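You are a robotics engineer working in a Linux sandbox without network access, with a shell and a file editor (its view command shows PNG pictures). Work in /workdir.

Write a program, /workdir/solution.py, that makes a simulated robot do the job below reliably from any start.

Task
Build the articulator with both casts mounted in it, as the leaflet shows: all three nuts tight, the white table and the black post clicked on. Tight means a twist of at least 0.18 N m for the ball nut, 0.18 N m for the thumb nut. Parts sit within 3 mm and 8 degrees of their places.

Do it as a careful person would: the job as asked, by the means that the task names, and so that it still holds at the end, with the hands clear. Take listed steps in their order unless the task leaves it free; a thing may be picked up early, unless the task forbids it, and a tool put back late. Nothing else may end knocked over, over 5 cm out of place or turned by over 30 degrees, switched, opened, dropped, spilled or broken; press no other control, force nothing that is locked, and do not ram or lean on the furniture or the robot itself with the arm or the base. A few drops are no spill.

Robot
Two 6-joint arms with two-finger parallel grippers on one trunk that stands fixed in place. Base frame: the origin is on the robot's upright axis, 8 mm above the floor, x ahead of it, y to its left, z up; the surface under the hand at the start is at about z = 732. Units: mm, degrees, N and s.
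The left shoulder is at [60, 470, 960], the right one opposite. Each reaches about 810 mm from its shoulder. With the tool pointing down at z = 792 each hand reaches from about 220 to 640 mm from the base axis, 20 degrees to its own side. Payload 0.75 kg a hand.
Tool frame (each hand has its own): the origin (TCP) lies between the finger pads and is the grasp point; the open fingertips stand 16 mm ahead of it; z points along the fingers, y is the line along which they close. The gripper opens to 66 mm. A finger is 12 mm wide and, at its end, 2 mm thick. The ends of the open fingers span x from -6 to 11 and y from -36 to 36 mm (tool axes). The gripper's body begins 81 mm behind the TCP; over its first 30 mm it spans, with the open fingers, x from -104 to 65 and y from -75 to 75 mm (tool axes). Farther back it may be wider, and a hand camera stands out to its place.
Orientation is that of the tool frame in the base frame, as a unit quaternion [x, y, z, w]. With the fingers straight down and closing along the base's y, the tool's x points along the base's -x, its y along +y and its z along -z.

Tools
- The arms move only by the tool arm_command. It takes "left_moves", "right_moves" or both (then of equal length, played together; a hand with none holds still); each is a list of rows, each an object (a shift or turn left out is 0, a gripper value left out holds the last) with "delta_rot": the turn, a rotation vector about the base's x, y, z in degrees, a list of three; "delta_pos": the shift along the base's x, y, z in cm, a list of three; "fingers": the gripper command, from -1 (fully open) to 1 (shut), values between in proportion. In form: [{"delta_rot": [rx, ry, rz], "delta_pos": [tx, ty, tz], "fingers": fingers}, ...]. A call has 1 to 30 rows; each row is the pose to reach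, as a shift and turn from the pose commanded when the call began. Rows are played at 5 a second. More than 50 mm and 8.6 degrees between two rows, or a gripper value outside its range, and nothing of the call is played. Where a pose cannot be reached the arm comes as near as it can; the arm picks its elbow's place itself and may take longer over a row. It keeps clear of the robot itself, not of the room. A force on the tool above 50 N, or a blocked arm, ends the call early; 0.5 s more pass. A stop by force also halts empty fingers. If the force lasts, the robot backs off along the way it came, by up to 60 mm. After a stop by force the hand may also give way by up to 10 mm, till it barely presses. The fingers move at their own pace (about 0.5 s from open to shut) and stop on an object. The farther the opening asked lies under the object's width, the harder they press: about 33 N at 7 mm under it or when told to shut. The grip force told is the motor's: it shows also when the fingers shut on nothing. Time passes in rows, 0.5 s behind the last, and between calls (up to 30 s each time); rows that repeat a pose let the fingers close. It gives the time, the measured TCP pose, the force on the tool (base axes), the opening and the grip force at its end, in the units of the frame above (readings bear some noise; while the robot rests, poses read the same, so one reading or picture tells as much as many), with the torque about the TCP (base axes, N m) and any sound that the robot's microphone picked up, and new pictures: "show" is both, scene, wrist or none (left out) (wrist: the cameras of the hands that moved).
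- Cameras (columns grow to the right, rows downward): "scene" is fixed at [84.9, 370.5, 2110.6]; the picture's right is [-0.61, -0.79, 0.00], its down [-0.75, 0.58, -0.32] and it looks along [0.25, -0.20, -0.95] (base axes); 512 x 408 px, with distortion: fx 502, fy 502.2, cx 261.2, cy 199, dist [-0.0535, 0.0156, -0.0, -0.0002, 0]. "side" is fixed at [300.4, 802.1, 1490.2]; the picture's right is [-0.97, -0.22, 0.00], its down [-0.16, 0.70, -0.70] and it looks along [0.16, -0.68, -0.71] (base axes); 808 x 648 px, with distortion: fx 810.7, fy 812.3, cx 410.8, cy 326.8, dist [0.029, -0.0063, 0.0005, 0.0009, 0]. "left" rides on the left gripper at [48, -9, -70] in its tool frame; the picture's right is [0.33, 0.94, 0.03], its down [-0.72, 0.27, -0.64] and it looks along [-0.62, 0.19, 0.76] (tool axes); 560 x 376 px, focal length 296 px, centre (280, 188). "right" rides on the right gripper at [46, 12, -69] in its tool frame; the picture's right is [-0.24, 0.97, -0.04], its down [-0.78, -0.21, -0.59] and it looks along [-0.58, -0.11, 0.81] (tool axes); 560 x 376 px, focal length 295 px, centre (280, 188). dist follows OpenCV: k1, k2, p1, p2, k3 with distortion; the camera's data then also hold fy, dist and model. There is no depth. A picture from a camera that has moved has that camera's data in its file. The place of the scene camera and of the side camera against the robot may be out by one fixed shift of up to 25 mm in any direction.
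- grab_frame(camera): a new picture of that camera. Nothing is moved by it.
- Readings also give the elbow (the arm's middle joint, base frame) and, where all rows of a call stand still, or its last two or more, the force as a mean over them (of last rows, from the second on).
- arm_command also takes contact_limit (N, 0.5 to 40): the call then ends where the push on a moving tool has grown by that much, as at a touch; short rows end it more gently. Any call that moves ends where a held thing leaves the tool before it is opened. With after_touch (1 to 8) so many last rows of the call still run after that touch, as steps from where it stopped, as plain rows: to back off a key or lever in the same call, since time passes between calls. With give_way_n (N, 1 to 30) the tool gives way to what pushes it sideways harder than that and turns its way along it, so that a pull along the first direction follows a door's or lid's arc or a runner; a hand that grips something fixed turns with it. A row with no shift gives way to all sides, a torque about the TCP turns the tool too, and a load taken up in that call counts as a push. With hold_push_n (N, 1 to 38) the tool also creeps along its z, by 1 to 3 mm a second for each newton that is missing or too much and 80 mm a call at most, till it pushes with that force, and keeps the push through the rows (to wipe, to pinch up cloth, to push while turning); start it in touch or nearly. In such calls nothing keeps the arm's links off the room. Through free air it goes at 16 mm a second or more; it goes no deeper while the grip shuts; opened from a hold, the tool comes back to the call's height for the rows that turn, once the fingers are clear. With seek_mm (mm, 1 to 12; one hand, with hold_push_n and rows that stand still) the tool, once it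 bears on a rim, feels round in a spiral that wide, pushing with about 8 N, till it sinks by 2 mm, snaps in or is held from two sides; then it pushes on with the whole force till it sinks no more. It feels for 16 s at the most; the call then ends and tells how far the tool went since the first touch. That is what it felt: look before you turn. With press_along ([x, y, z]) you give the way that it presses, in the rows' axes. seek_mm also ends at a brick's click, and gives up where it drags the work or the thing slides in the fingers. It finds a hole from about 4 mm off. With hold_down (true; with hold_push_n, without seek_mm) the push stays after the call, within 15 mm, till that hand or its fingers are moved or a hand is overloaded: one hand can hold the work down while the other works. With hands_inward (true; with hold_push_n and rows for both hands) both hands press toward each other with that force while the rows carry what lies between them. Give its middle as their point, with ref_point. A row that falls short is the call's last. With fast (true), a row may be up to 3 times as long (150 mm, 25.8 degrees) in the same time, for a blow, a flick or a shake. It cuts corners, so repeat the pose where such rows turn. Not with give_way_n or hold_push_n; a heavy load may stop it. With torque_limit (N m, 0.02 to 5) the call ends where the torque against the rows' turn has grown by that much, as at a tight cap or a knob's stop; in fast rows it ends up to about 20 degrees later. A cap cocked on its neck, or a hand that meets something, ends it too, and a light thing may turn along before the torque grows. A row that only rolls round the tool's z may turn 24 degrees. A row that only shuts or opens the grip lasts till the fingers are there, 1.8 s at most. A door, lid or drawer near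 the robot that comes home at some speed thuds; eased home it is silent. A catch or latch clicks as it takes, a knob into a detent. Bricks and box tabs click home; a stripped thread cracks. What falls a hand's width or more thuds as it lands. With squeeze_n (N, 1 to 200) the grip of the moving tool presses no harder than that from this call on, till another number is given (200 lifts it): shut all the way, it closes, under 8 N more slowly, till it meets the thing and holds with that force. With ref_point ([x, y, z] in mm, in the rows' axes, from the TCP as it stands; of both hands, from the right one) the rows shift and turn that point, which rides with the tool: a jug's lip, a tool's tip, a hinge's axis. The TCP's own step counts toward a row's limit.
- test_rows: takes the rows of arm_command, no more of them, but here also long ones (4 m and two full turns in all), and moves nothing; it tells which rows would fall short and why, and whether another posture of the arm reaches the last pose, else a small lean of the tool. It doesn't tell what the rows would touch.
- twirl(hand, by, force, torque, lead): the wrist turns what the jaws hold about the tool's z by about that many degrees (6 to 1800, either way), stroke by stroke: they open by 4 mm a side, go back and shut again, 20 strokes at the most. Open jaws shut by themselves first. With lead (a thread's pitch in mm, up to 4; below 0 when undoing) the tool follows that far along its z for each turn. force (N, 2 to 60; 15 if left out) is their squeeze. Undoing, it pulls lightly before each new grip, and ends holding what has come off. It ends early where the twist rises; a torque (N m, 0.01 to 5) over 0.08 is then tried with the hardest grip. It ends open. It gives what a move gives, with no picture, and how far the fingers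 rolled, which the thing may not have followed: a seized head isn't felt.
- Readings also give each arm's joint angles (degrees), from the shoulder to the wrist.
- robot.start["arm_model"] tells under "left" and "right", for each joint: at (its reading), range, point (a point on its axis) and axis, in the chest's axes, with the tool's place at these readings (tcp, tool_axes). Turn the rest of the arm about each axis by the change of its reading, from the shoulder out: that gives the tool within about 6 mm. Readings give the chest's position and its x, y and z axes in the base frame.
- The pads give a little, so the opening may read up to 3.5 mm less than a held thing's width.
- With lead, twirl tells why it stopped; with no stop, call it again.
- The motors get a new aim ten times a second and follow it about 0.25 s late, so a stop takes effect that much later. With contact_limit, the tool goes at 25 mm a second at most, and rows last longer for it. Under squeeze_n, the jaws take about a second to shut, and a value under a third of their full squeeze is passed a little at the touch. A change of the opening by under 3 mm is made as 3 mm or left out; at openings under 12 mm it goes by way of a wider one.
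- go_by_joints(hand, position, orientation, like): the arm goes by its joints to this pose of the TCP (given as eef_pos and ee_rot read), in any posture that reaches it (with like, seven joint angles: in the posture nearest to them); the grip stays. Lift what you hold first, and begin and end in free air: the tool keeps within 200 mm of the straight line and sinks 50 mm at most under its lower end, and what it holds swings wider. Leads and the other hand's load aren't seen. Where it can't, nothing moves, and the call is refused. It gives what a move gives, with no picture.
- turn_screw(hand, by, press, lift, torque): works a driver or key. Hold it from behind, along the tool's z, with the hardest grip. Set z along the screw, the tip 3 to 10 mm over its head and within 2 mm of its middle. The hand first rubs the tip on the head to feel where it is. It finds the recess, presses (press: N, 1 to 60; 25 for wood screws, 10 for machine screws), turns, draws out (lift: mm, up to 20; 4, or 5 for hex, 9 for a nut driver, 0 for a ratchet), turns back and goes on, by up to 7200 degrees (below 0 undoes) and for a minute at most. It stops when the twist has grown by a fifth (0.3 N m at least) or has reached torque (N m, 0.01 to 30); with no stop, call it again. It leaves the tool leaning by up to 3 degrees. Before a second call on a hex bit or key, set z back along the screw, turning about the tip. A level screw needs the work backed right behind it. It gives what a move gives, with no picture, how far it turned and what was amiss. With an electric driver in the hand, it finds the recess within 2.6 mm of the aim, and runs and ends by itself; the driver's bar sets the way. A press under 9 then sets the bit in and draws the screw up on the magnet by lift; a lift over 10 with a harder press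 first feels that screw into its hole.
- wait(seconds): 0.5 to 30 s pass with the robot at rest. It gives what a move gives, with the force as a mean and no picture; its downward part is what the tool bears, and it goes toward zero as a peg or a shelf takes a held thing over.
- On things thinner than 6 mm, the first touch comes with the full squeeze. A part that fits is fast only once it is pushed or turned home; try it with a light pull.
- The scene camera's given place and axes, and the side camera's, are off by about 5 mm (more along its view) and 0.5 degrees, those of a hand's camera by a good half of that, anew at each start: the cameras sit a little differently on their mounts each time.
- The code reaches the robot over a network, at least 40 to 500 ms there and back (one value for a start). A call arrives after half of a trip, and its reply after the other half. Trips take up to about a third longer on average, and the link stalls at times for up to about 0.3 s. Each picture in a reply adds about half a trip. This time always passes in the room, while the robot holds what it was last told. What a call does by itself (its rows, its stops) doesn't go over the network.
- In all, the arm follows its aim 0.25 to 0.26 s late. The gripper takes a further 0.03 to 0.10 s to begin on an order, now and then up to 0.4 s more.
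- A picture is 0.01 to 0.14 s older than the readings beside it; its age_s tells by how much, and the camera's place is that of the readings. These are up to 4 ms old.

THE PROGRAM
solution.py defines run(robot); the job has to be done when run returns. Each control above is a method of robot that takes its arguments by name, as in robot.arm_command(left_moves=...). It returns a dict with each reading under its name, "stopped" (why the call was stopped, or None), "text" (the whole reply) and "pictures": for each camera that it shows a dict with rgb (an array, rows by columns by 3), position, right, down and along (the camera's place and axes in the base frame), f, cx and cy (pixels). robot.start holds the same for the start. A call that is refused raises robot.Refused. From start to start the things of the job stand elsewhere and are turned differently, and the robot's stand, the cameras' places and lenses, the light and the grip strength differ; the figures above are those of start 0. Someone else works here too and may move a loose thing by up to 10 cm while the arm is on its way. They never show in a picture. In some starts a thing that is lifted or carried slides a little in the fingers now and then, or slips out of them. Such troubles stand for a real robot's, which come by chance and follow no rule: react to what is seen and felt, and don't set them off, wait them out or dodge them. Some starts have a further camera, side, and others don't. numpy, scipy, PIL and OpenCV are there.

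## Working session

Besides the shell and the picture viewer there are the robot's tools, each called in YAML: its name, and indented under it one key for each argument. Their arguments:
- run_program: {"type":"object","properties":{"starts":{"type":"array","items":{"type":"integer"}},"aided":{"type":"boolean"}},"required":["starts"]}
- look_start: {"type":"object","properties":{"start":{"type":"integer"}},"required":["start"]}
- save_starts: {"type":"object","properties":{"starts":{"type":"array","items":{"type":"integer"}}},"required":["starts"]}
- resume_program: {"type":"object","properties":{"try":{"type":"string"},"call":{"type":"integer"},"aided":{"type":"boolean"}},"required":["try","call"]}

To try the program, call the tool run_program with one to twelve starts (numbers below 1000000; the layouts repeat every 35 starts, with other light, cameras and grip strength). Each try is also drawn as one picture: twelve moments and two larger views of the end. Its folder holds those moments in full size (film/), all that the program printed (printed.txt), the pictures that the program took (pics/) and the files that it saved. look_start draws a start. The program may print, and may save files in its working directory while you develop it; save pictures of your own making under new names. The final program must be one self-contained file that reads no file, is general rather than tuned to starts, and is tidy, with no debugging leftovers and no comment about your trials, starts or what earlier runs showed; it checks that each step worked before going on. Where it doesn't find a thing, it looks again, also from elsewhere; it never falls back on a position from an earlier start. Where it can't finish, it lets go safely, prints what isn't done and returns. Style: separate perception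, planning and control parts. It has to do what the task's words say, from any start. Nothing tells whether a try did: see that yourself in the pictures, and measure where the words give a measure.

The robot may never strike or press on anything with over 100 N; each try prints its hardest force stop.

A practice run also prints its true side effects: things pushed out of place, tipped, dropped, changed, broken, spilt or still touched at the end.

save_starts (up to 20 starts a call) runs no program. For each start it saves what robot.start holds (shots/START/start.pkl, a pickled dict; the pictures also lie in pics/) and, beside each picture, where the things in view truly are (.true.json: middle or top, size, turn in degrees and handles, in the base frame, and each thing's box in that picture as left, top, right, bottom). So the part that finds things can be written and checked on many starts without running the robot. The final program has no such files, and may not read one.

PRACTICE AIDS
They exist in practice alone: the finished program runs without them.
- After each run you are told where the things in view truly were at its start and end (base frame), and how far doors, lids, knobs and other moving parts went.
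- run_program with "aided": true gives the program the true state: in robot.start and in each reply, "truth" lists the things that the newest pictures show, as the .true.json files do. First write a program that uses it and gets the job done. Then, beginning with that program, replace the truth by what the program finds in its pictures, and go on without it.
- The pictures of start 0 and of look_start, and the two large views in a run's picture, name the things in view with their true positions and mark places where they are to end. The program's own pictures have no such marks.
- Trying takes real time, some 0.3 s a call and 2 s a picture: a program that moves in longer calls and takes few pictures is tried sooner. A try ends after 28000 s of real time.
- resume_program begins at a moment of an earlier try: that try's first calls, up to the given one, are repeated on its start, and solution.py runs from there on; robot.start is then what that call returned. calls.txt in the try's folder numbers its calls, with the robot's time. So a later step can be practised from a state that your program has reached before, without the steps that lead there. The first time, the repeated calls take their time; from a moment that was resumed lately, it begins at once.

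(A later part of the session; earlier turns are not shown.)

```bash
cd /workdir && cp dev/sol.py solution.py; W=140 ./lg start161 0 125 "look frame"; echo; W=140 ./lg start196 0 125 "look frame"
```

```text
 90 DUMP == cross bar t 271.1 real 0
 90 pick left cross bar lean 22 tilt 24 q [-21. 67. 41. -25. 49. 101.]
 91 look cross bar 0.35 bel (662 151.4 752.2) y77 t0.4 | d (1 -1.4 -1.2) y76 t0
 92 look cross bar 0.35 bel (662 151.4 752.2) y77 t0.5 | d (1 -1.4 -1.2) y76 t0
 92 settle (0.5 1 -0.4)
 96 settle (0.1 1 0.1)
 96 settle (0.1 1 0.1)
 97 shut 21.4 F(18.2 -7.4 -0.5) T-0.13 w22.1 tip(668.6 168 748.9)
 98 burden 2 
 98 look cross bar 0.18 bel (660.3 152 775) y77 t2.4 | d (0.7 -2 -1) y77 t2
 98 put_down
 99 !! stopped in row 5 (left hand): the held thing left the tool; the commanded pose is now the measured one 
 99 TROUBLE the left arm was stopped: stopped in row 5 (left hand): the held thing left the tool; the commanded pose is now the measured one
 99 recover
 104 DUMP == cross bar t 296.4 real 16
 104 search
 108 suspects (696.2 147.7 6) (678.2 231.7 6) (492.2 84.7 88)
 112 found 0.48 bel (689.4 181.5 736.8) y102 t0.8 | d (0.6 -1.5 -0.8) y103 t0
 112 pick left cross bar lean 38 tilt 23 q [-20. 68. 46. -40. 33. 95.]
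 113 look cross bar 0.09 bel (689.1 181.5 737) y103 t0.4 | d (0.9 -1.5 -1) y103 t0
 114 look cross bar 0.12 bel (689 181.5 737) y103 t0.4 | d (1 -1.5 -1) y103 t0
 114 settle (1.2 -0.5 0.7)
 118 settle (2.4 -1.3 5.1)
 121 settle (2 -0.7 5)
 122 shut 21.4 F(-14.7 3.6 7.1) T0.2 w0 tip(692.1 159.2 734.2)
 122 TROUBLE the fingers did not close on the cross bar
 122 recover

 93 DUMP == cross bar t 290.6 real 0
 93 pick left cross bar lean 22 tilt 24 q [-21. 67. 41. -25. 49. 101.]
 94 look cross bar 0.47 bel (663.2 152 752.5) y77 t0.4 | d (-0.2 -2 -1.5) y76 t0
 95 look cross bar 0.41 bel (663.2 151.9 752.5) y77 t0.5 | d (-0.2 -1.9 -1.5) y76 t0
 97 settle (1.6 -0.5 2.3)
 99 settle (0.5 0.5 2)
 99 settle (0.5 0.5 2)
 100 shut 21.4 F(-19.8 6.8 3.6) T0.1 w22 tip(670 168.8 750)
 101 burden 1.8 
 101 look cross bar 0.25 bel (661.6 153.6 776.3) y76 t1 | d (-0.6 -2.6 -0.3) y75 t2
 101 put_down
 102 look cross bar 0.25 bel (506.5 -50.6 772.8) y90 t0.3 | d (-1.5 -1.4 -0.8) y90 t1
 103 look cross bar 0.26 bel (511 -53 752.9) y90 t0.5 | d (-1 -2 -0.9) y90 t1
 109 settle (0.8 -0.1 -0.4)
 110 lower True (4.7 -4.6 4.4) lean 22 tilt 26 F(-12.1 14 4.8) T04 w22 tip(513.6 -36.6 738.7)
 110 let_go
 113 look cross bar 0.46 bel (512.9 -55 736.9) y93 t0 | d (-0.9 -2 -0.9) y92 t0
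 113 pick right cross bar lean 8 tilt -0 q [ 39. 65. 40. 7. 71. -54.]
 115 look cross bar 0.39 bel (513.9 -55.6 737.2) y92 t0 | d (-1.9 -1.4 -1.2) y92 t0
 116 look cross bar 0.21 bel (513.9 -55.5 737.2) y92 t0 | d (-1.9 -1.5 -1.2) y92 t0
 117 settle (-0.7 1.4 -1.4)
 121 settle (-0.5 0 -0.6)
 121 settle (-0.5 0 -0.6)
 122 shut 21.4 F(16.4 12.5 -0.4) T0.04 w20.2 tip(514 -74.1 732.3)
 123 burden 1.7 
 123 look cross bar 0.26 bel (513.6 -57.5 762.6) y92 t1.1 | d (-1.6 -0.5 -0.6) y92 t0
 123 insert
 123 hover
 124 look cross bar 0.25 bel (388.6 -119.8 871.2) y166 t0.5 | d (-2.6 -0.2 -1.2) y166 t1
 125 look cross bar 0.22 bel (389.3 -122.2 844.7) y166 t0.6 | d (-3.3 0.2 -0.7) y166 t0
```

```bash
cd /workdir/dev && export OPENBLAS_NUM_THREADS=1 && (timeout 500 python3 tp.py 21 25 1 7 12 > /tmp/a.txt 2>&1 &) ; timeout 500 python3 tp.py 22 26 8 17 > /tmp/b.txt 2>&1; sleep 20; cat /tmp/a.txt /tmp/b.txt | cut -c1-200
```

```text
21 45s 10s [ 330. -110.] -150 fra:r-8d85/85 col:r0 col:l38 bar:l15t24(64)>r0 nut:l-8>r0 nut:l8>r0 bla:r0 tab:l-8 yel:r0t10(7) bit:r0 blu:r8 red:r-8 arm:l30 nut:l0>r0 pos:r-30>r45>r0 pin:l15
25 6s 2s [ 390. -140.] -135 fra:r0d0/0 col:r0 col:l0>r0 bar:r45>r0 nut:r0 nut:l0>r0 bla:r-8 tab:l22 yel:r0t-10(7) bit:r0 blu:r0 red:r0 arm:r30 nut:r0 pos:r45(10)>r0 pin:r-8
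22 20s 11s [340.  70.] 30 fra:r22d125/125 col:l0 col:l0 bar:l0 nut:l0 nut:l0 bla:r-8 tab:l0 yel:l0t10(8) bit:r8 blu:r15>l0 red:r15 arm:l0 nut:l0 pos:l-15>r45>l0 pin:l0
26 14s 4s [410. -50.] 105 fra:r15d95/95 col:r0 col:l0 bar:l8 nut:r0 nut:l0 bla:r0 tab:l22 yel:r0t-10(8) bit:r8 blu:l15 red:r-8 arm:l15(9) nut:r0 pos:r-8>r45>r0 pin:l30(7)
8 14s 7s [ 420. -110.] 150 fra:r0d0/0 col:r38 col:l30 bar:l38t-5 nut:r30>r0 nut:l0>r0 bla:r-8 tab:l22 yel:r0t10(8) bit:r8 blu:r0 red:r-8 arm:r30t-5(9) nut:r0 pos:l-30t-4(21)>l45t4>r0 pin:r-8
17 19s 6s [290. -50.] 90 fra:r0d0/0 col:l22 col:l0 bar:l0 nut:l-30>r0 nut:l0 bla:r-8 tab:l-8t-13(12) yel:r0t10(7) bit:r0 blu:r22 red:r0 arm:l-8 nut:l-22>r0 pos:l45>l0 pin:l15
```

```bash
cd /workdir/dev && export OPENBLAS_NUM_THREADS=1; sleep 45; cat /tmp/a.txt | cut -c1-200; cat mock.py | head -30 | cut -c1-160; timeout 400 python3 mock.py 1 2>&1 | tail -5 | cut -c1-200
```

```text
21 45s 10s [ 330. -110.] -150 fra:r-8d85/85 col:r0 col:l38 bar:l15t24(64)>r0 nut:l-8>r0 nut:l8>r0 bla:r0 tab:l-8 yel:r0t10(7) bit:r0 blu:r8 red:r-8 arm:l30 nut:l0>r0 pos:r-30>r45>r0 pin:l15
25 6s 2s [ 390. -140.] -135 fra:r0d0/0 col:r0 col:l0>r0 bar:r45>r0 nut:r0 nut:l0>r0 bla:r-8 tab:l22 yel:r0t-10(7) bit:r0 blu:r0 red:r0 arm:r30 nut:r0 pos:r45(10)>r0 pin:r-8
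1 62s 11s [320. -20.] 60 fra:l8d75/75 col:l0 col:l0 bar:l15t18(22)>l0 nut:l0 nut:l30>l0 bla:r0 tab:l-8 yel:r22t14(12) bit:r0 blu:r8 red:r0 arm:l0 nut:r-30>r0 pos:r49>r45>r0 pin:l15
# kinematic stand-in for crash checks
import sys,os
from tf import *
import hx
from common import start
class Mock:
    class Refused(Exception): pass
    def __init__(s,i):
        s.start=start(i); s.q={h:joint_reading(s.start,h) for h in SHOULDER}; s.C={h:shift(z=9)@forward(h,s.q[h]) for h in SHOULDER}; s.w={h:66. for h in SHOULD
    def reply(s,hs=()):
        o=dict(s.start); o['text']=''; o['stopped']=None; o['pictures']={h:dict(s.start['pictures'][h],rgb=s.start['pictures'][h]['rgb']*0) for h in hs}; s.n+=1
        for h in SHOULDER:
            a=hx.S.job.worker.arms[h]; aim=inverse(h,s.C[h]); q=s.q[h]
            for _ in range(4): q=np.clip(s.q[h],aim-a.lead(q,np.ones(6)),aim-a.lead(q,-np.ones(6)))
            s.q[h]=q; T=forward(h,q)
            o[h+'_eef_pos']=T[:3,3]; o[h+'_ee_rot']=Rotation.from_matrix(T[:3,:3]).as_quat(); o[h+'_gripper_width']=s.w[h]; o[h+'_torque']=[0,0,.4]
            o[h+'_joint angles']=np.insert(q*((-1,1,1,-1,1,-1) if h=='left' else 1),2,0)
        return o
    def arm_command(s,show='none',**kw):
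        hs=[h for h in SHOULDER if h+'_moves' in kw]
        for h in SHOULDER: s.C[h]=forward(h,hx.S.job.worker.arms[h].aim)
        for h in hs:
            M=[dict()]+kw[h+'_moves']; k=3 if kw.get('fast') else 1; assert len(M)<=31; C=s.C[h]
            for a,r in zip(M,M[1:]):
                Rr=[Rotation.from_rotvec(r.get('delta_rot',[0,0,0]),degrees=True) for r in (a,r)]
                assert np.degrees((Rr[0].inv()*Rr[1]).magnitude())<8.6*k and np.linalg.norm(np.subtract(a.get('delta_pos',0),r.get('delta_pos',0)))<5*k
                s.C[h]=pose(Rr[1].as_matrix()@C[:3,:3],C[:3,3]+10*np.array(r['delta_pos'])); q=inverse(h,s.C[h])
                if (q[1]>71.5 or q[2]<17 or q[4]>127 or abs(q[5])>176 or abs(q[3])>130 or q[4]<12) and s.n//8 not in s.warn: s.warn.add(s.n//8); print('LIMIT',s
            if 'fingers' in r: s.w[h]=max(33*(1-r['fingers']),getattr(s,'held',0))
        o=s.reply(hs if show!='none' else ())
  File "/workdir/dev/sol.py", line 1103, in tint_map
    tint, shown = cv2.split(shot.view.read(cv2.merge([shot.view.tint(tints, hand.bench_colour),
                                                      ~~~~~~~~~~~~~~^^^^^^^^^^^^^^^^^^^^^^^^^^
CRASH
ok 417 0
```

```bash
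cd /workdir/dev && export OPENBLAS_NUM_THREADS=1; sed -n 30,60p mock.py | cut -c1-260; cat /tmp/a.txt | tail -2 | cut -c1-200
```

```text
        o=s.reply(hs if show!='none' else ())
        if 'torque_limit' in kw:
            s.k+=1
            if s.k%3==0: o['stopped']='torque'
        return o
if __name__=='__main__':
    os.makedirs('/tmp/mock',exist_ok=True); os.chdir('/tmp/mock'); os.system('rm -f /tmp/mock/*'); i=int(sys.argv[1]); m=Mock(i); W,B=fake(i)
    sol.World=lambda st:W
    def survey(s): sol.World=World; s.tour(); s.planner=Planner(W,B)
    Worker.take_stock=lambda s:0; Worker.survey=survey; World.see=lambda *a,**k:0.2; hx.overlay=lambda *a:0
    co=Worker.close_on
    def close(s,a,p,g): m.held=g.width-1; co(s,a,p,g); m.held=0
    Worker.close_on=close
    def check(j,a,p,st): p.local=j.worker.planner.seat(st,np.eye(4)); ck(j,a,p,st)
    ck=Job.check; Job.check=check
    Arm.push_home=lambda a,p,f:setattr(a,"clicked",True)
    hx.main(m); print('ok',m.n,m.rows); os.system('grep -A14 CRASH log.txt')
7 70s 12s [ 310. -110.] 75 fra:r15d50/50 col:r0 col:l0 bar:l8 nut:l-8>r0 nut:l0 bla:r0 tab:r15 yel:r0t-10(8) bit:r0 blu:r0 red:r0 arm:l-8(8) nut:l8>r0 pos:l8>r45>r0 pin:r15
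12 14s 2s [300. -20.] 45 fra:r0d0/0 col:l30 col:l30 bar:l22t5 nut:l0 nut:l0 bla:r0 tab:r15 yel:r0t10(7) bit:r0 blu:r-8 red:r0 arm:l0 nut:l0 pos:l49>l0 pin:l15
```

```bash
cd /tmp/mock && grep -n -B6 "search" log.txt | sed 's/  */ /g' | cut -c1-150 | head -20; grep -c . log.txt; grep TROUBLE log.txt
```

```text
433- 405 look black post 0.20 bel (430.1 -180.1 747.7) y-135 t90.0
434- 406 settle (0.0 0.0 -0.0)
435- 407 lower True (-0.2 -0.2 -2.6) lean 4 tilt -0 F(0.0 -0.3 0.5) T0.4 w27.50539291217257 tip(429.9 -180.1 732.6)
436- 407 let_go
437- 411 shut 28.5 F(0.0 -0.3 0.5) T0.4 w0.0 tip(429.9 -180.4 789.7)
438- 413 look black post 0.20 bel (430.0 -180.0 737.7) y-135 t90.0
439: 413 search
--
449- ~~~~~~~~~~~~~~^^^^^^^^^^^^^^^^^^^^^^^^^^
450- File "/workdir/dev/sol.py", line 519, in tint
451- colours = colour_of(self.image) - bench_colour
452- ~~~~~~~~~~~~~~~~~~~~~~^~~~~~~~~~~~~~
453-TypeError: unsupported operand type(s) for -: 'float' and 'NoneType'
454-
455: 417 CRASH File "/workdir/dev/sol.py", line 2329, in search
472
```

```bash
cd /workdir && cp dev/sol.py dev/sol_062.py && cp dev/sol.py solution.py
```

```text
(no output)
```

run_program:
  starts: [199,200,201,202,203,204]

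```text
start 199: the program ran to its end; ended at 1755 s after 612 calls; force stops 0; side effects: none; picture: runs/062_start199/film.png
truly, at the start (base frame, mm): articulator frame middle [380.0, -108.0, 784.0], turned 167.0 degrees; column middle [303.0, 329.0, 767.0], turned -178.0 degrees; column middle [556.0, 276.0, 767.0], turned -137.0 degrees; cross bar middle [561.0, 136.0, 755.0], turned 101.0 degrees; black mounting plate middle [296.0, -301.0, 742.0], turned -143.0 degrees; yellow mounted cast middle [412.0, -311.0, 752.0], turned -155.0 degrees; wax bite middle [321.0, -383.0, 756.0], turned 14.0 degrees; blue mounted cast middle [492.0, -422.0, 755.0], turned -57.0 degrees; red mounting plate middle [491.0, -202.0, 748.0], turned -26.0 degrees; upper arm middle [460.0, 148.0, 761.0], turned -80.0 degrees; incisal pin middle [343.0, 70.0, 798.0], turned -92.0 degrees; ball nut middle [323.0, 112.0, 757.0], turned 122.0 degrees; ball nut middle [276.0, 290.0, 747.0], turned 9.0 degrees; pin table middle [660.0, 205.0, 741.0], turned -171.0 degrees; thumb nut middle [551.0, 28.0, 741.0], turned 89.0 degrees; prop post middle [267.0, 126.0, 741.0], turned 165.0 degrees
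truly, at the end (base frame, mm): articulator frame middle [286.0, -31.0, 784.0], turned -2.0 degrees; column middle [235.0, 26.0, 782.0], turned -92.0 degrees; column middle [341.0, 22.0, 782.0], turned -20.0 degrees; cross bar middle [288.0, 23.0, 819.0], turned -2.0 degrees; black mounting plate middle [286.0, -30.0, 757.0], turned 177.0 degrees; yellow mounted cast middle [286.0, -30.0, 777.0], turned -4.0 degrees; wax bite middle [286.0, -29.0, 797.0], turned -5.0 degrees; blue mounted cast middle [286.0, -30.0, 818.0], turned -5.0 degrees; red mounting plate middle [286.0, -30.0, 848.0], turned 176.0 degrees; upper arm middle [286.0, -30.0, 853.0], turned -2.0 degrees; incisal pin middle [285.0, -84.0, 817.0], turned 72.0 degrees; ball nut middle [235.0, 26.0, 837.0], turned 17.0 degrees; ball nut middle [341.0, 22.0, 837.0], turned 130.0 degrees; pin table middle [284.0, -83.0, 756.0], turned -22.0 degrees; thumb nut middle [286.0, -30.0, 860.0], turned 51.0 degrees; prop post middle [288.0, 23.0, 871.0], turned -50.0 degrees
Setback: the white table has been moved.
Setback: the white table has swivelled in the fingers.
The articulator is built.

start 200: the program ran to its end; ended at 1866 s after 655 calls; force stops 0; side effects: none; picture: runs/062_start200/film.png
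truly, at the start (base frame, mm): articulator frame middle [419.0, -143.0, 795.0], turned -106.0 degrees; column middle [289.0, -88.0, 778.0], turned 165.0 degrees; column middle [453.0, 288.0, 778.0], turned -128.0 degrees; cross bar middle [605.0, 40.0, 767.0], turned 53.0 degrees; black mounting plate middle [346.0, -397.0, 754.0], turned 104.0 degrees; yellow mounted cast middle [274.0, -352.0, 764.0], turned 178.0 degrees; wax bite middle [380.0, -305.0, 766.0], turned -143.0 degrees; blue mounted cast middle [551.0, -168.0, 767.0], turned -57.0 degrees; red mounting plate middle [288.0, -236.0, 760.0], turned 22.0 degrees; upper arm middle [517.0, 71.0, 772.0], turned 143.0 degrees; incisal pin middle [384.0, 32.0, 809.0], turned -106.0 degrees; ball nut middle [543.0, 175.0, 759.0], turned 107.0 degrees; ball nut middle [294.0, -130.0, 759.0], turned 77.0 degrees; pin table middle [382.0, 202.0, 762.0], turned 105.0 degrees; thumb nut middle [309.0, -38.0, 753.0], turned 95.0 degrees; prop post middle [593.0, -43.0, 753.0], turned 180.0 degrees
truly, at the end (base frame, mm): articulator frame middle [390.0, -123.0, 795.0], turned -150.0 degrees; column middle [463.0, -143.0, 793.0], turned 25.0 degrees; column middle [372.0, -196.0, 793.0], turned 57.0 degrees; cross bar middle [417.0, -170.0, 830.0], turned 30.0 degrees; black mounting plate middle [391.0, -124.0, 769.0], turned -150.0 degrees; yellow mounted cast middle [391.0, -124.0, 789.0], turned -150.0 degrees; wax bite middle [391.0, -124.0, 807.0], turned -150.0 degrees; blue mounted cast middle [391.0, -124.0, 829.0], turned -151.0 degrees; red mounting plate middle [391.0, -124.0, 858.0], turned 28.0 degrees; upper arm middle [391.0, -124.0, 863.0], turned -150.0 degrees; incisal pin middle [365.0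, -78.0, 828.0], turned 104.0 degrees; ball nut middle [373.0, -196.0, 847.0], turned -124.0 degrees; ball nut middle [462.0, -144.0, 847.0], turned -70.0 degrees; pin table middle [364.0, -79.0, 768.0], turned -14.0 degrees; thumb nut middle [391.0, -124.0, 870.0], turned -160.0 degrees; prop post middle [417.0, -170.0, 881.0], turned -102.0 degrees
Setback: the right arm was stopped: stopped in row 6 (right hand): the held thing left the tool; the commanded pose is now the measured one.
The articulator is built.

start 201: the program ran to its end; ended at 1971 s after 701 calls; force stops 0; side effects: none; picture: runs/062_start201/film.png
truly, at the start (base frame, mm): articulator frame middle [478.0, -26.0, 799.0], turned 6.0 degrees; column middle [316.0, 230.0, 791.0], turned -62.0 degrees; column middle [291.0, 14.0, 781.0], turned -102.0 degrees; cross bar middle [577.0, 195.0, 769.0], turned -96.0 degrees; black mounting plate middle [375.0, -360.0, 756.0], turned -66.0 degrees; yellow mounted cast middle [526.0, -183.0, 767.0], turned -62.0 degrees; wax bite middle [392.0, -180.0, 768.0], turned -79.0 degrees; blue mounted cast middle [303.0, -51.0, 770.0], turned 173.0 degrees; red mounting plate middle [244.0, -313.0, 762.0], turned 112.0 degrees; upper arm middle [472.0, 201.0, 774.0], turned 93.0 degrees; incisal pin middle [353.0, 161.0, 814.0], turned 9.0 degrees; ball nut middle [324.0, 56.0, 761.0], turned -168.0 degrees; ball nut middle [337.0, 386.0, 761.0], turned -82.0 degrees; pin table middle [506.0, 92.0, 755.0], turned 129.0 degrees; thumb nut middle [298.0, -142.0, 755.0], turned -67.0 degrees; prop post middle [253.0, 45.0, 755.0], turned 100.0 degrees
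truly, at the end (base frame, mm): articulator frame middle [421.0, -58.0, 799.0], turned 103.0 degrees; column middle [353.0, -17.0, 797.0], turned -6.0 degrees; column middle [377.0, -123.0, 797.0], turned -28.0 degrees; cross bar middle [365.0, -71.0, 836.0], turned -78.0 degrees; black mounting plate middle [419.0, -59.0, 771.0], turned 102.0 degrees; yellow mounted cast middle [419.0, -59.0, 792.0], turned 100.0 degrees; wax bite middle [419.0, -60.0, 812.0], turned 99.0 degrees; blue mounted cast middle [420.0, -60.0, 835.0], turned 99.0 degrees; red mounting plate middle [420.0, -59.0, 865.0], turned -77.0 degrees; upper arm middle [419.0, -59.0, 871.0], turned 102.0 degrees; incisal pin middle [475.0, -46.0, 834.0], turned 27.0 degrees; ball nut middle [377.0, -124.0, 854.0], turned -57.0 degrees; ball nut middle [353.0, -17.0, 854.0], turned -74.0 degrees; pin table middle [473.0, -46.0, 771.0], turned 100.0 degrees; thumb nut middle [420.0, -59.0, 878.0], turned -46.0 degrees; prop post middle [366.0, -70.0, 889.0], turned 122.0 degrees
Setback: the right arm was stopped: stopped in row 6 (right hand): the held thing left the tool; the commanded pose is now the measured one.
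Setback: the blue cast clings to a finger.
The articulator is built.

start 202: the program ran to its end; ended at 1676 s after 680 calls; force stops 0; side effects: none; picture: runs/062_start202/film.png
truly, at the start (base frame, mm): articulator frame middle [483.0, -135.0, 782.0], turned 28.0 degrees; column middle [422.0, 40.0, 765.0], turned -135.0 degrees; column middle [262.0, 69.0, 765.0], turned 57.0 degrees; cross bar middle [554.0, 141.0, 755.0], turned 99.0 degrees; black mounting plate middle [350.0, -243.0, 741.0], turned 41.0 degrees; yellow mounted cast middle [544.0, -16.0, 752.0], turned -141.0 degrees; wax bite middle [482.0, -324.0, 754.0], turned -95.0 degrees; blue mounted cast middle [480.0, -456.0, 754.0], turned -26.0 degrees; red mounting plate middle [595.0, -206.0, 747.0], turned -15.0 degrees; upper arm middle [443.0, 169.0, 760.0], turned -84.0 degrees; incisal pin middle [361.0, 51.0, 796.0], turned 98.0 degrees; ball nut middle [327.0, 61.0, 756.0], turned 57.0 degrees; ball nut middle [495.0, 44.0, 747.0], turned -109.0 degrees; pin table middle [315.0, 142.0, 750.0], turned -123.0 degrees; thumb nut middle [313.0, -16.0, 741.0], turned -149.0 degrees; prop post middle [226.0, 235.0, 740.0], turned -103.0 degrees
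truly, at the end (base frame, mm): articulator frame middle [419.0, -90.0, 782.0], turned 159.0 degrees; column middle [447.0, -159.0, 780.0], turned 78.0 degrees; column middle [352.0, -121.0, 780.0], turned 64.0 degrees; cross bar middle [400.0, -140.0, 817.0], turned 159.0 degrees; black mounting plate middle [418.0, -92.0, 756.0], turned 158.0 degrees; yellow mounted cast middle [418.0, -92.0, 776.0], turned 159.0 degrees; wax bite middle [418.0, -93.0, 794.0], turned 158.0 degrees; blue mounted cast middle [419.0, -92.0, 816.0], turned 157.0 degrees; red mounting plate middle [419.0, -92.0, 844.0], turned 157.0 degrees; upper arm middle [419.0, -92.0, 850.0], turned 158.0 degrees; incisal pin middle [439.0, -44.0, 815.0], turned 88.0 degrees; ball nut middle [352.0, -122.0, 834.0], turned -130.0 degrees; ball nut middle [447.0, -159.0, 834.0], turned -97.0 degrees; pin table middle [437.0, -43.0, 755.0], turned 156.0 degrees; thumb nut middle [419.0, -92.0, 856.0], turned -161.0 degrees; prop post middle [400.0, -140.0, 867.0], turned -31.0 degrees
The articulator is built.

start 203: the program ran to its end; ended at 1603 s after 675 calls; force stops 0; side effects: none; picture: runs/062_start203/film.png
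truly, at the start (base frame, mm): articulator frame middle [366.0, -22.0, 789.0], turned -176.0 degrees; column middle [529.0, 101.0, 772.0], turned -159.0 degrees; column middle [231.0, 207.0, 772.0], turned 16.0 degrees; cross bar middle [563.0, 212.0, 759.0], turned -98.0 degrees; black mounting plate middle [428.0, -342.0, 747.0], turned 173.0 degrees; yellow mounted cast middle [336.0, -226.0, 758.0], turned -68.0 degrees; wax bite middle [532.0, -218.0, 759.0], turned 77.0 degrees; blue mounted cast middle [687.0, -303.0, 760.0], turned -152.0 degrees; red mounting plate middle [557.0, -101.0, 753.0], turned -43.0 degrees; upper arm middle [456.0, 226.0, 765.0], turned -98.0 degrees; incisal pin middle [356.0, 110.0, 803.0], turned -80.0 degrees; ball nut middle [334.0, 181.0, 762.0], turned -164.0 degrees; ball nut middle [468.0, 133.0, 752.0], turned 176.0 degrees; pin table middle [303.0, 105.0, 756.0], turned -134.0 degrees; thumb nut middle [355.0, 323.0, 747.0], turned -173.0 degrees; prop post middle [403.0, -139.0, 746.0], turned -122.0 degrees
truly, at the end (base frame, mm): articulator frame middle [311.0, -18.0, 789.0], turned -2.0 degrees; column middle [365.0, 37.0, 787.0], turned 49.0 degrees; column middle [260.0, 40.0, 787.0], turned 179.0 degrees; cross bar middle [313.0, 38.0, 825.0], turned 179.0 degrees; black mounting plate middle [312.0, -15.0, 762.0], turned 178.0 degrees; yellow mounted cast middle [311.0, -15.0, 783.0], turned -2.0 degrees; wax bite middle [311.0, -15.0, 802.0], turned -3.0 degrees; blue mounted cast middle [311.0, -15.0, 824.0], turned -3.0 degrees; red mounting plate middle [311.0, -15.0, 853.0], turned -1.0 degrees; upper arm middle [311.0, -15.0, 859.0], turned -1.0 degrees; incisal pin middle [310.0, -70.0, 823.0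], turned -167.0 degrees; ball nut middle [260.0, 40.0, 843.0], turned 121.0 degrees; ball nut middle [366.0, 37.0, 843.0], turned -106.0 degrees; pin table middle [310.0, -70.0, 762.0], turned -134.0 degrees; thumb nut middle [311.0, -15.0, 866.0], turned 11.0 degrees; prop post middle [313.0, 38.0, 876.0], turned 178.0 degrees
Setback: the fingers did not close on the ball nut.
The articulator is built.

start 204: the program ran to its end; ended at 1576 s after 576 calls; force stops 0; side effects: none; picture: runs/062_start204/film.png
truly, at the start (base frame, mm): articulator frame middle [376.0, -69.0, 781.0], turned -2.0 degrees; column middle [592.0, 274.0, 764.0], turned -44.0 degrees; column middle [571.0, 38.0, 764.0], turned 46.0 degrees; cross bar middle [529.0, 182.0, 754.0], turned 55.0 degrees; black mounting plate middle [511.0, -85.0, 740.0], turned -65.0 degrees; yellow mounted cast middle [479.0, -149.0, 750.0], turned 68.0 degrees; wax bite middle [292.0, -314.0, 752.0], turned -95.0 degrees; blue mounted cast middle [245.0, -197.0, 753.0], turned 14.0 degrees; red mounting plate middle [413.0, -426.0, 746.0], turned -112.0 degrees; upper arm middle [405.0, 174.0, 760.0], turned -8.0 degrees; incisal pin middle [320.0, 148.0, 795.0], turned -107.0 degrees; ball nut middle [400.0, 76.0, 745.0], turned -178.0 degrees; ball nut middle [386.0, 391.0, 745.0], turned 73.0 degrees; pin table middle [231.0, -92.0, 739.0], turned 169.0 degrees; thumb nut middle [368.0, -207.0, 740.0], turned -133.0 degrees; prop post middle [660.0, 200.0, 739.0], turned -30.0 degrees
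truly, at the end (base frame, mm): articulator frame middle [309.0, -14.0, 781.0], turned 43.0 degrees; column middle [310.0, 61.0, 779.0], turned -30.0 degrees; column middle [234.0, -9.0, 779.0], turned -74.0 degrees; cross bar middle [272.0, 25.0, 816.0], turned 43.0 degrees; black mounting plate middle [307.0, -13.0, 755.0], turned 43.0 degrees; yellow mounted cast middle [307.0, -13.0, 775.0], turned 42.0 degrees; wax bite middle [307.0, -13.0, 793.0], turned 40.0 degrees; blue mounted cast middle [307.0, -13.0, 815.0], turned 40.0 degrees; red mounting plate middle [307.0, -14.0, 843.0], turned -140.0 degrees; upper arm middle [307.0, -13.0, 849.0], turned 42.0 degrees; incisal pin middle [343.0, -52.0, 814.0], turned -78.0 degrees; ball nut middle [234.0, -9.0, 833.0], turned -53.0 degrees; ball nut middle [310.0, 61.0, 833.0], turned 118.0 degrees; pin table middle [343.0, -51.0, 754.0], turned -88.0 degrees; thumb nut middle [307.0, -14.0, 856.0], turned -76.0 degrees; prop post middle [272.0, 25.0, 866.0], turned 164.0 degrees
The articulator is built.
```

```bash
cd /workdir/dev && cat chk.py | cut -c1-200; OPENBLAS_NUM_THREADS=1 python3 chk.py <<'E'
199 286 -31 784 -2 235 26 782 -92 341 22 782 -20 288 23 819 -2 286 -30 757 177 286 -30 777 -4 286 -29 797 -5 286 -30 818 -5 286 -30 848 176 286 -30 853 -2 285 -84 817 72 235 26 837 17 341 22 837 130 284 -83 756 -22 286 -30 860 51 288 23 871 -50
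200 390 -123 795 -150 463 -143 793 25 372 -196 793 57 417 -170 830 30 391 -124 769 -150 391 -124 789 -150 391 -124 807 -150 391 -124 829 -151 391 -124 858 28 391 -124 863 -150 365 -78 828 104 373 -196 847 -124 462 -144 847 -70 364 -79 768 -14 391 -124 870 -160 417 -170 881 -102
201 421 -58 799 103 353 -17 797 -6 377 -123 797 -28 365 -71 836 -78 419 -59 771 102 419 -59 792 100 419 -60 812 99 420 -60 835 99 420 -59 865 -77 419 -59 871 102 475 -46 834 27 377 -124 854 -57 353 -17 854 -74 473 -46 771 100 420 -59 878 -46 366 -70 889 122
202 419 -90 782 159 447 -159 780 78 352 -121 780 64 400 -140 817 159 418 -92 756 158 418 -92 776 159 418 -93 794 158 419 -92 816 157 419 -92 844 157 419 -92 850 158 439 -44 815 88 352 -122 834 -130 447 -159 834 -97 437 -43 755 156 419 -92 856 -161 400 -140 867 -31
203 311 -18 789 -2 365 37 787 49 260 40 787 179 313 38 825 179 312 -15 762 178 311 -15 783 -2 311 -15 802 -3 311 -15 824 -3 311 -15 853 -1 311 -15 859 -1 310 -70 823 -167 260 40 843 121 366 37 843 -106 310 -70 762 -134 311 -15 866 11 313 38 876 178
204 309 -14 781 43 310 61 779 -30 234 -9 779 -74 272 25 816 43 307 -13 755 43 307 -13 775 42 307 -13 793 40 307 -13 815 40 307 -14 843 -140 307 -13 849 42 343 -52 814 -78 234 -9 833 -53 310 61 833 118 343 -51 754 -88 307 -14 856 -76 272 25 866 164
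E
ls ../runs/062_start199
```

```text
"""misfits of an end state; rows of x y z yaw in the reply's order"""
import numpy as np,sys
N='frame col col bar black yellow wax blue red arm pin ball ball table thumb post'.split()
XY=dict(col=(53.4,54.4),bar=(0,54.4),pin=(0,-54.4),ball=(53.4,54.4),table=(0,-54.6),post=(0,54.4))
Z=dict(col=-1.5,bar=36,black=-26.5,yellow=-6.4,wax=13,blue=35,red=64.3,arm=70.2,pin=34.2,ball=54,table=-27.2,thumb=77.2,post=88)
PER=dict(bar=180,black=180,yellow=360,wax=360,blue=360,red=180,arm=360)
for l in sys.stdin:
    if not l.strip(): continue
    tag,*v=l.split(); A=np.array(v,float).reshape(16,4); f=A[0]; a=np.radians(f[3]); R=np.array([[np.cos(a),np.sin(a)],[-np.sin(a),np.cos(a)]])
    s=np.linalg.norm(A[11,:2]-A[12,:2])/106.8; o=[]
    for n,r in zip(N[1:],A[1:]):
        p=R@(r[:2]-f[:2])-(0,1.9*s); x,y=XY.get(n,(0,0))
        d=np.array([abs(p[0])-s*x,p[1]-s*y,r[2]-f[2]-s*Z[n]]); P=PER.get(n)
        o.append((np.linalg.norm(d),abs((r[3]-f[3]+P/2)%P-P/2) if P else 0,n))
    m=max(o); t=max(o,key=lambda k:k[1]); print(tag,f'scale {s:.3f} worst {m[0]:.1f} mm ({m[2]}), {t[1]:.0f} deg ({t[2]})')
199 scale 0.993 worst 2.0 mm (bar), 3 deg (wax)
200 scale 0.965 worst 1.8 mm (col), 2 deg (red)
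201 scale 1.027 worst 1.8 mm (blue), 4 deg (wax)
202 scale 0.955 worst 2.2 mm (pin), 2 deg (blue)
203 scale 0.993 worst 1.6 mm (black), 1 deg (bar)
204 scale 0.967 worst 1.6 mm (thumb), 3 deg (wax)
calls.txt
film
film.png
pics
printed.txt
solution.py
```

View /workdir/runs/062_start201/film.png

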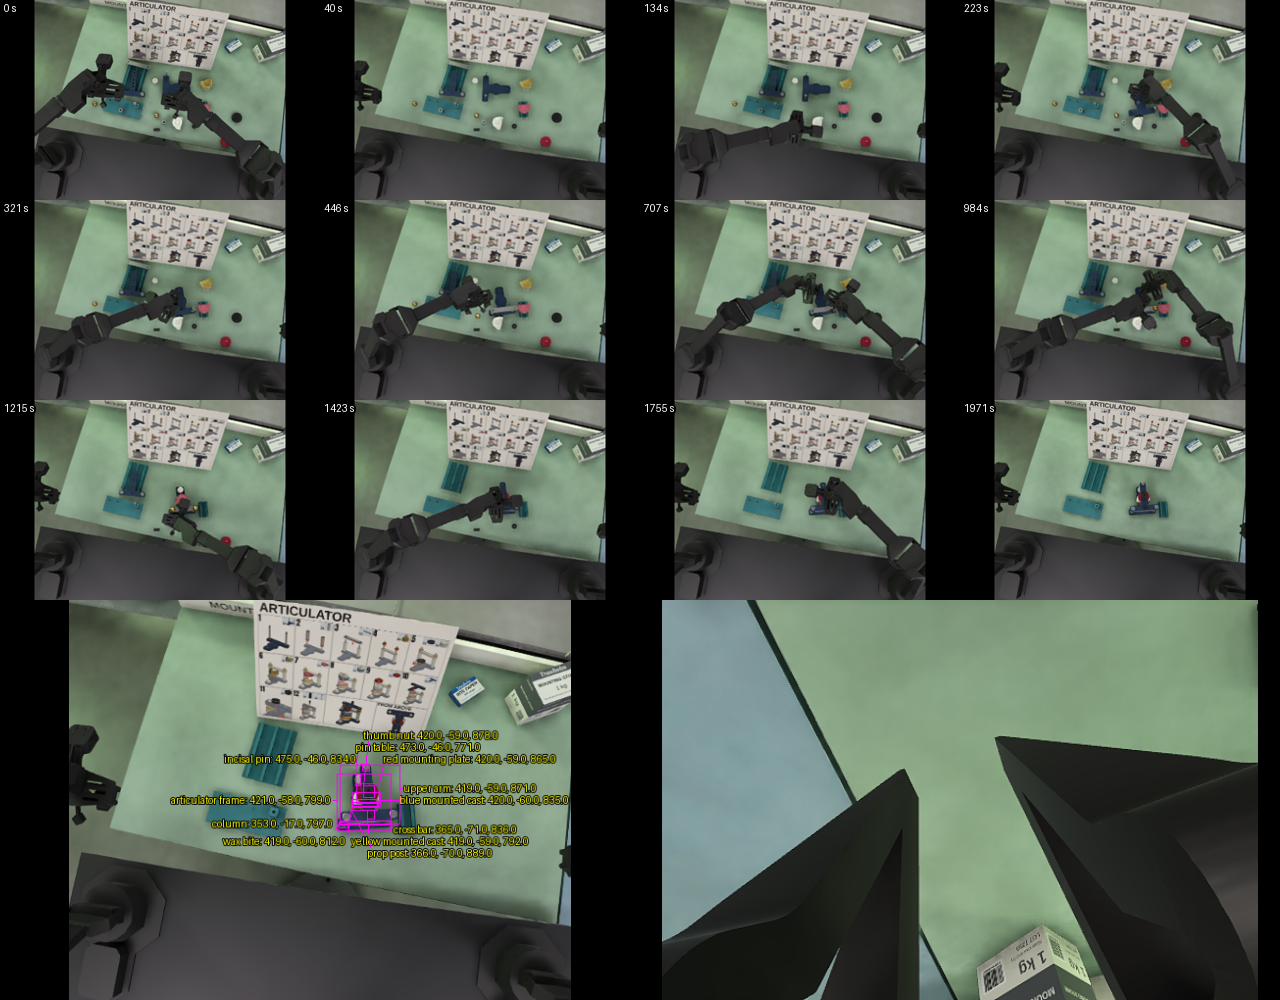

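run_program:
  starts: [205,206,207,208,231,232]

```text
start 205: the program ran to its end; ended at 2142 s after 727 calls; force stops 0; side effects: none; picture: runs/063_start205/film.png
truly, at the start (base frame, mm): articulator frame middle [432.0, 63.0, 796.0], turned -29.0 degrees; column middle [575.0, 370.0, 779.0], turned 96.0 degrees; column middle [288.0, 34.0, 779.0], turned 177.0 degrees; cross bar middle [551.0, 248.0, 768.0], turned 80.0 degrees; black mounting plate middle [243.0, -296.0, 755.0], turned -51.0 degrees; yellow mounted cast middle [416.0, -187.0, 765.0], turned -55.0 degrees; wax bite middle [620.0, -243.0, 768.0], turned -25.0 degrees; blue mounted cast middle [386.0, -47.0, 768.0], turned -144.0 degrees; red mounting plate middle [574.0, -37.0, 761.0], turned 4.0 degrees; upper arm middle [475.0, 249.0, 773.0], turned 129.0 degrees; incisal pin middle [345.0, 208.0, 810.0], turned -98.0 degrees; ball nut middle [482.0, 422.0, 760.0], turned 69.0 degrees; ball nut middle [313.0, -67.0, 760.0], turned -12.0 degrees; pin table middle [328.0, 449.0, 754.0], turned 30.0 degrees; thumb nut middle [344.0, 62.0, 755.0], turned 20.0 degrees; prop post middle [580.0, 106.0, 754.0], turned 35.0 degrees
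truly, at the end (base frame, mm): articulator frame middle [305.0, -12.0, 796.0], turned 102.0 degrees; column middle [242.0, 26.0, 794.0], turned 34.0 degrees; column middle [263.0, -73.0, 794.0], turned 40.0 degrees; cross bar middle [253.0, -23.0, 830.0], turned -78.0 degrees; black mounting plate middle [303.0, -13.0, 770.0], turned 102.0 degrees; yellow mounted cast middle [303.0, -12.0, 790.0], turned 102.0 degrees; wax bite middle [303.0, -13.0, 808.0], turned 101.0 degrees; blue mounted cast middle [303.0, -13.0, 829.0], turned 101.0 degrees; red mounting plate middle [303.0, -14.0, 858.0], turned 99.0 degrees; upper arm middle [303.0, -14.0, 863.0], turned 102.0 degrees; incisal pin middle [354.0, -3.0, 828.0], turned -138.0 degrees; ball nut middle [241.0, 26.0, 847.0], turned 44.0 degrees; ball nut middle [263.0, -73.0, 847.0], turned -40.0 degrees; pin table middle [353.0, -1.0, 769.0], turned 55.0 degrees; thumb nut middle [303.0, -14.0, 870.0], turned 47.0 degrees; prop post middle [252.0, -24.0, 880.0], turned 118.0 degrees
Setback: the right arm was stopped: stopped in row 6 (right hand): the held thing left the tool; the commanded pose is now the measured one.
Setback: the black plate has been moved.
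Setback: the fingers did not close on the black plate.
The articulator is built.

start 206: the program ran to its end; ended at 2366 s after 761 calls; force stops 0; side effects: none; picture: runs/063_start206/film.png
truly, at the start (base frame, mm): articulator frame middle [301.0, 124.0, 789.0], turned 86.0 degrees; column middle [211.0, 314.0, 782.0], turned -112.0 degrees; column middle [404.0, 117.0, 773.0], turned -78.0 degrees; cross bar middle [482.0, 343.0, 762.0], turned 101.0 degrees; black mounting plate middle [475.0, -201.0, 748.0], turned -144.0 degrees; yellow mounted cast middle [245.0, -157.0, 759.0], turned 67.0 degrees; wax bite middle [264.0, -84.0, 760.0], turned -42.0 degrees; blue mounted cast middle [441.0, -108.0, 762.0], turned -28.0 degrees; red mounting plate middle [447.0, 45.0, 755.0], turned -96.0 degrees; upper arm middle [381.0, 312.0, 767.0], turned 34.0 degrees; incisal pin middle [251.0, 303.0, 803.0], turned -90.0 degrees; ball nut middle [465.0, 456.0, 754.0], turned -47.0 degrees; ball nut middle [364.0, 219.0, 754.0], turned 121.0 degrees; pin table middle [414.0, 432.0, 748.0], turned 76.0 degrees; thumb nut middle [203.0, 12.0, 748.0], turned -98.0 degrees; prop post middle [449.0, 199.0, 747.0], turned 103.0 degrees
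truly, at the end (base frame, mm): articulator frame middle [334.0, 29.0, 789.0], turned 13.0 degrees; column middle [371.0, 94.0, 787.0], turned -143.0 degrees; column middle [272.0, 70.0, 787.0], turned 70.0 degrees; cross bar middle [322.0, 81.0, 824.0], turned -167.0 degrees; black mounting plate middle [334.0, 31.0, 763.0], turned -167.0 degrees; yellow mounted cast middle [334.0, 31.0, 783.0], turned 13.0 degrees; wax bite middle [333.0, 31.0, 802.0], turned 12.0 degrees; blue mounted cast middle [333.0, 31.0, 823.0], turned 12.0 degrees; red mounting plate middle [332.0, 31.0, 851.0], turned -169.0 degrees; upper arm middle [333.0, 31.0, 857.0], turned 12.0 degrees; incisal pin middle [344.0, -20.0, 822.0], turned 148.0 degrees; ball nut middle [372.0, 94.0, 841.0], turned -164.0 degrees; ball nut middle [272.0, 70.0, 841.0], turned 159.0 degrees; pin table middle [346.0, -20.0, 763.0], turned -123.0 degrees; thumb nut middle [332.0, 31.0, 863.0], turned 177.0 degrees; prop post middle [322.0, 82.0, 874.0], turned -97.0 degrees
Setback: the black post is nowhere to be seen.
Setback: the fingers did not close on the wax bite.
Setback: the wax bite has been moved.
Setback: the black post has been moved.
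The articulator is built.

start 207: the program ran to its end; ended at 1494 s after 591 calls; force stops 0; side effects: none; picture: runs/063_start207/film.png
truly, at the start (base frame, mm): articulator frame middle [331.0, -8.0, 786.0], turned -178.0 degrees; column middle [335.0, 254.0, 779.0], turned 132.0 degrees; column middle [297.0, -207.0, 769.0], turned 77.0 degrees; cross bar middle [553.0, 214.0, 756.0], turned -41.0 degrees; black mounting plate middle [298.0, -127.0, 744.0], turned -47.0 degrees; yellow mounted cast middle [517.0, -256.0, 754.0], turned -160.0 degrees; wax bite middle [403.0, -271.0, 757.0], turned -51.0 degrees; blue mounted cast middle [276.0, -374.0, 757.0], turned -6.0 degrees; red mounting plate middle [451.0, -167.0, 750.0], turned 62.0 degrees; upper arm middle [446.0, 171.0, 761.0], turned 80.0 degrees; incisal pin middle [321.0, 133.0, 801.0], turned -96.0 degrees; ball nut middle [244.0, 148.0, 749.0], turned -154.0 degrees; ball nut middle [442.0, -12.0, 749.0], turned 0.0 degrees; pin table middle [510.0, 355.0, 743.0], turned -160.0 degrees; thumb nut middle [231.0, -30.0, 743.0], turned -10.0 degrees; prop post middle [381.0, 336.0, 743.0], turned 147.0 degrees
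truly, at the end (base frame, mm): articulator frame middle [354.0, -31.0, 786.0], turned 28.0 degrees; column middle [374.0, 44.0, 785.0], turned -36.0 degrees; column middle [280.0, -7.0, 785.0], turned -60.0 degrees; cross bar middle [327.0, 19.0, 822.0], turned 28.0 degrees; black mounting plate middle [353.0, -29.0, 759.0], turned 28.0 degrees; yellow mounted cast middle [353.0, -29.0, 780.0], turned 27.0 degrees; wax bite middle [353.0, -29.0, 799.0], turned 27.0 degrees; blue mounted cast middle [353.0, -29.0, 822.0], turned 28.0 degrees; red mounting plate middle [353.0, -28.0, 851.0], turned 28.0 degrees; upper arm middle [352.0, -28.0, 857.0], turned 28.0 degrees; incisal pin middle [321.0, 133.0, 801.0], turned -96.0 degrees; ball nut middle [280.0, -7.0, 840.0], turned -118.0 degrees; ball nut middle [374.0, 44.0, 840.0], turned -94.0 degrees; pin table middle [379.0, -77.0, 758.0], turned -145.0 degrees; thumb nut middle [221.0, 8.0, 743.0], turned 47.0 degrees; prop post middle [381.0, 336.0, 743.0], turned 147.0 degrees
Setback: the blue cast clings to a finger.
Setback: the fingers did not close on the thumb nut.
Setback: the fingers did not close on the thumb nut.
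Setback: no hand can bring the thumb nut to its place.
Setback: no hand can bring the thumb nut to its place.
Setback: no hand can bring the thumb nut to its place.
Setback: no hand can bring the thumb nut to its place.
Setback: no hand can bring the thumb nut to its place.
Giving up: too many setbacks in one step. Not done: thumb nut, black post, incisal pin.

start 208: the program ran to its end; ended at 1800 s after 684 calls; force stops 0; side effects: none; picture: runs/063_start208/film.png
truly, at the start (base frame, mm): articulator frame middle [425.0, -101.0, 797.0], turned 138.0 degrees; column middle [554.0, 287.0, 780.0], turned 50.0 degrees; column middle [609.0, 249.0, 780.0], turned -122.0 degrees; cross bar middle [555.0, 205.0, 770.0], turned 95.0 degrees; black mounting plate middle [583.0, 9.0, 756.0], turned -133.0 degrees; yellow mounted cast middle [502.0, -472.0, 766.0], turned -83.0 degrees; wax bite middle [619.0, -223.0, 768.0], turned -58.0 degrees; blue mounted cast middle [603.0, -393.0, 769.0], turned 48.0 degrees; red mounting plate middle [446.0, -357.0, 762.0], turned 160.0 degrees; upper arm middle [473.0, 183.0, 775.0], turned 173.0 degrees; incisal pin middle [379.0, 76.0, 811.0], turned -77.0 degrees; ball nut middle [376.0, 313.0, 761.0], turned 47.0 degrees; ball nut middle [281.0, 98.0, 761.0], turned -7.0 degrees; pin table middle [538.0, 83.0, 755.0], turned 176.0 degrees; thumb nut middle [484.0, 38.0, 756.0], turned -176.0 degrees; prop post middle [328.0, 281.0, 755.0], turned 170.0 degrees
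truly, at the end (base frame, mm): articulator frame middle [389.0, -59.0, 797.0], turned 118.0 degrees; column middle [317.0, -39.0, 795.0], turned -25.0 degrees; column middle [366.0, -130.0, 795.0], turned -95.0 degrees; cross bar middle [342.0, -84.0, 832.0], turned 118.0 degrees; black mounting plate middle [388.0, -60.0, 771.0], turned 118.0 degrees; yellow mounted cast middle [388.0, -60.0, 791.0], turned 117.0 degrees; wax bite middle [388.0, -60.0, 810.0], turned 116.0 degrees; blue mounted cast middle [388.0, -60.0, 831.0], turned 116.0 degrees; red mounting plate middle [388.0, -60.0, 860.0], turned 116.0 degrees; upper arm middle [388.0, -60.0, 865.0], turned 118.0 degrees; incisal pin middle [435.0, -34.0, 830.0], turned -109.0 degrees; ball nut middle [317.0, -39.0, 849.0], turned 51.0 degrees; ball nut middle [366.0, -130.0, 849.0], turned -14.0 degrees; pin table middle [434.0, -35.0, 770.0], turned -154.0 degrees; thumb nut middle [388.0, -60.0, 872.0], turned 90.0 degrees; prop post middle [342.0, -84.0, 882.0], turned -147.0 degrees
Setback: the right arm was stopped: stopped in row 6 (right hand): the held thing left the tool; the commanded pose is now the measured one.
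Setback: the left arm was stopped: stopped in row 5 (left hand): the held thing left the tool; the commanded pose is now the measured one.
The articulator is built.

start 231: the program ran to its end; ended at 1529 s after 479 calls; force stops 0; side effects: arti bar is still touched; picture: runs/063_start231/film.png
truly, at the start (base frame, mm): articulator frame middle [439.0, -8.0, 781.0], turned 174.0 degrees; column middle [439.0, 351.0, 764.0], turned 107.0 degrees; column middle [328.0, -32.0, 764.0], turned -35.0 degrees; cross bar middle [663.0, 150.0, 751.0], turned 76.0 degrees; black mounting plate middle [457.0, -418.0, 739.0], turned -35.0 degrees; yellow mounted cast middle [499.0, -241.0, 750.0], turned 18.0 degrees; wax bite middle [372.0, -298.0, 752.0], turned 170.0 degrees; blue mounted cast middle [557.0, -143.0, 753.0], turned -148.0 degrees; red mounting plate middle [628.0, -293.0, 745.0], turned -27.0 degrees; upper arm middle [546.0, 175.0, 756.0], turned 170.0 degrees; incisal pin middle [415.0, 109.0, 796.0], turned -95.0 degrees; ball nut middle [358.0, 320.0, 744.0], turned 169.0 degrees; ball nut middle [635.0, 313.0, 744.0], turned 99.0 degrees; pin table middle [491.0, 321.0, 738.0], turned -17.0 degrees; thumb nut middle [412.0, 271.0, 748.0], turned -116.0 degrees; prop post middle [618.0, -66.0, 738.0], turned 22.0 degrees
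truly, at the end (base frame, mm): articulator frame middle [270.0, -137.0, 774.0], turned 142.0 degrees; column middle [213.0, -156.0, 747.0], turned 139.0 degrees; column middle [281.0, -213.0, 778.0], turned 136.0 degrees; cross bar middle [226.0, -182.0, 794.0], turned -38.0 degrees; black mounting plate middle [457.0, -418.0, 739.0], turned -35.0 degrees; yellow mounted cast middle [499.0, -241.0, 750.0], turned 18.0 degrees; wax bite middle [372.0, -298.0, 752.0], turned 170.0 degrees; blue mounted cast middle [557.0, -143.0, 753.0], turned -148.0 degrees; red mounting plate middle [628.0, -293.0, 745.0], turned -27.0 degrees; upper arm middle [546.0, 175.0, 756.0], turned 170.0 degrees; incisal pin middle [415.0, 109.0, 796.0], turned -95.0 degrees; ball nut middle [258.0, -212.0, 829.0], turned -73.0 degrees; ball nut middle [635.0, 313.0, 744.0], turned 99.0 degrees; pin table middle [491.0, 321.0, 738.0], turned -17.0 degrees; thumb nut middle [412.0, 271.0, 748.0], turned -116.0 degrees; prop post middle [618.0, -66.0, 738.0], turned 22.0 degrees
Setback: the frame is nowhere to be seen.
Setback: the frame is nowhere to be seen.
Setback: the frame is nowhere to be seen.
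Setback: the frame is nowhere to be seen.
Setback: the frame is nowhere to be seen.
Setback: the frame is nowhere to be seen.
Setback: the frame is nowhere to be seen.
Giving up: too many setbacks in one step. Not done: ball nut, ball nut, black plate, white table, yellow cast, wax bite, blue cast, red plate, upper arm, thumb nut, black post, incisal pin.

start 232: the program ran to its end; ended at 1631 s after 623 calls; force stops 0; side effects: none; picture: runs/063_start232/film.png
truly, at the start (base frame, mm): articulator frame middle [494.0, -5.0, 786.0], turned -20.0 degrees; column middle [321.0, 427.0, 769.0], turned 7.0 degrees; column middle [282.0, 193.0, 779.0], turned 114.0 degrees; cross bar middle [549.0, 277.0, 757.0], turned -83.0 degrees; black mounting plate middle [454.0, -206.0, 744.0], turned -104.0 degrees; yellow mounted cast middle [308.0, 0.0, 755.0], turned -61.0 degrees; wax bite middle [395.0, -370.0, 757.0], turned 82.0 degrees; blue mounted cast middle [589.0, -142.0, 757.0], turned -166.0 degrees; red mounting plate middle [366.0, -199.0, 750.0], turned -94.0 degrees; upper arm middle [441.0, 286.0, 762.0], turned -89.0 degrees; incisal pin middle [319.0, 212.0, 801.0], turned -79.0 degrees; ball nut middle [274.0, 424.0, 749.0], turned -118.0 degrees; ball nut middle [400.0, 147.0, 749.0], turned -52.0 degrees; pin table middle [381.0, 446.0, 743.0], turned 14.0 degrees; thumb nut middle [494.0, 170.0, 743.0], turned 64.0 degrees; prop post middle [579.0, 168.0, 743.0], turned -61.0 degrees
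truly, at the end (base frame, mm): articulator frame middle [342.0, 68.0, 786.0], turned 30.0 degrees; column middle [361.0, 143.0, 784.0], turned 37.0 degrees; column middle [269.0, 90.0, 784.0], turned -36.0 degrees; cross bar middle [314.0, 116.0, 822.0], turned -151.0 degrees; black mounting plate middle [341.0, 69.0, 759.0], turned 29.0 degrees; yellow mounted cast middle [341.0, 69.0, 780.0], turned 29.0 degrees; wax bite middle [341.0, 69.0, 799.0], turned 28.0 degrees; blue mounted cast middle [341.0, 69.0, 821.0], turned 28.0 degrees; red mounting plate middle [341.0, 69.0, 851.0], turned -153.0 degrees; upper arm middle [341.0, 69.0, 857.0], turned 30.0 degrees; incisal pin middle [368.0, 21.0, 820.0], turned 90.0 degrees; ball nut middle [361.0, 143.0, 840.0], turned 9.0 degrees; ball nut middle [268.0, 90.0, 840.0], turned -131.0 degrees; pin table middle [368.0, 22.0, 759.0], turned -48.0 degrees; thumb nut middle [341.0, 69.0, 863.0], turned -134.0 degrees; prop post middle [315.0, 116.0, 874.0], turned 68.0 degrees
The articulator is built.
```

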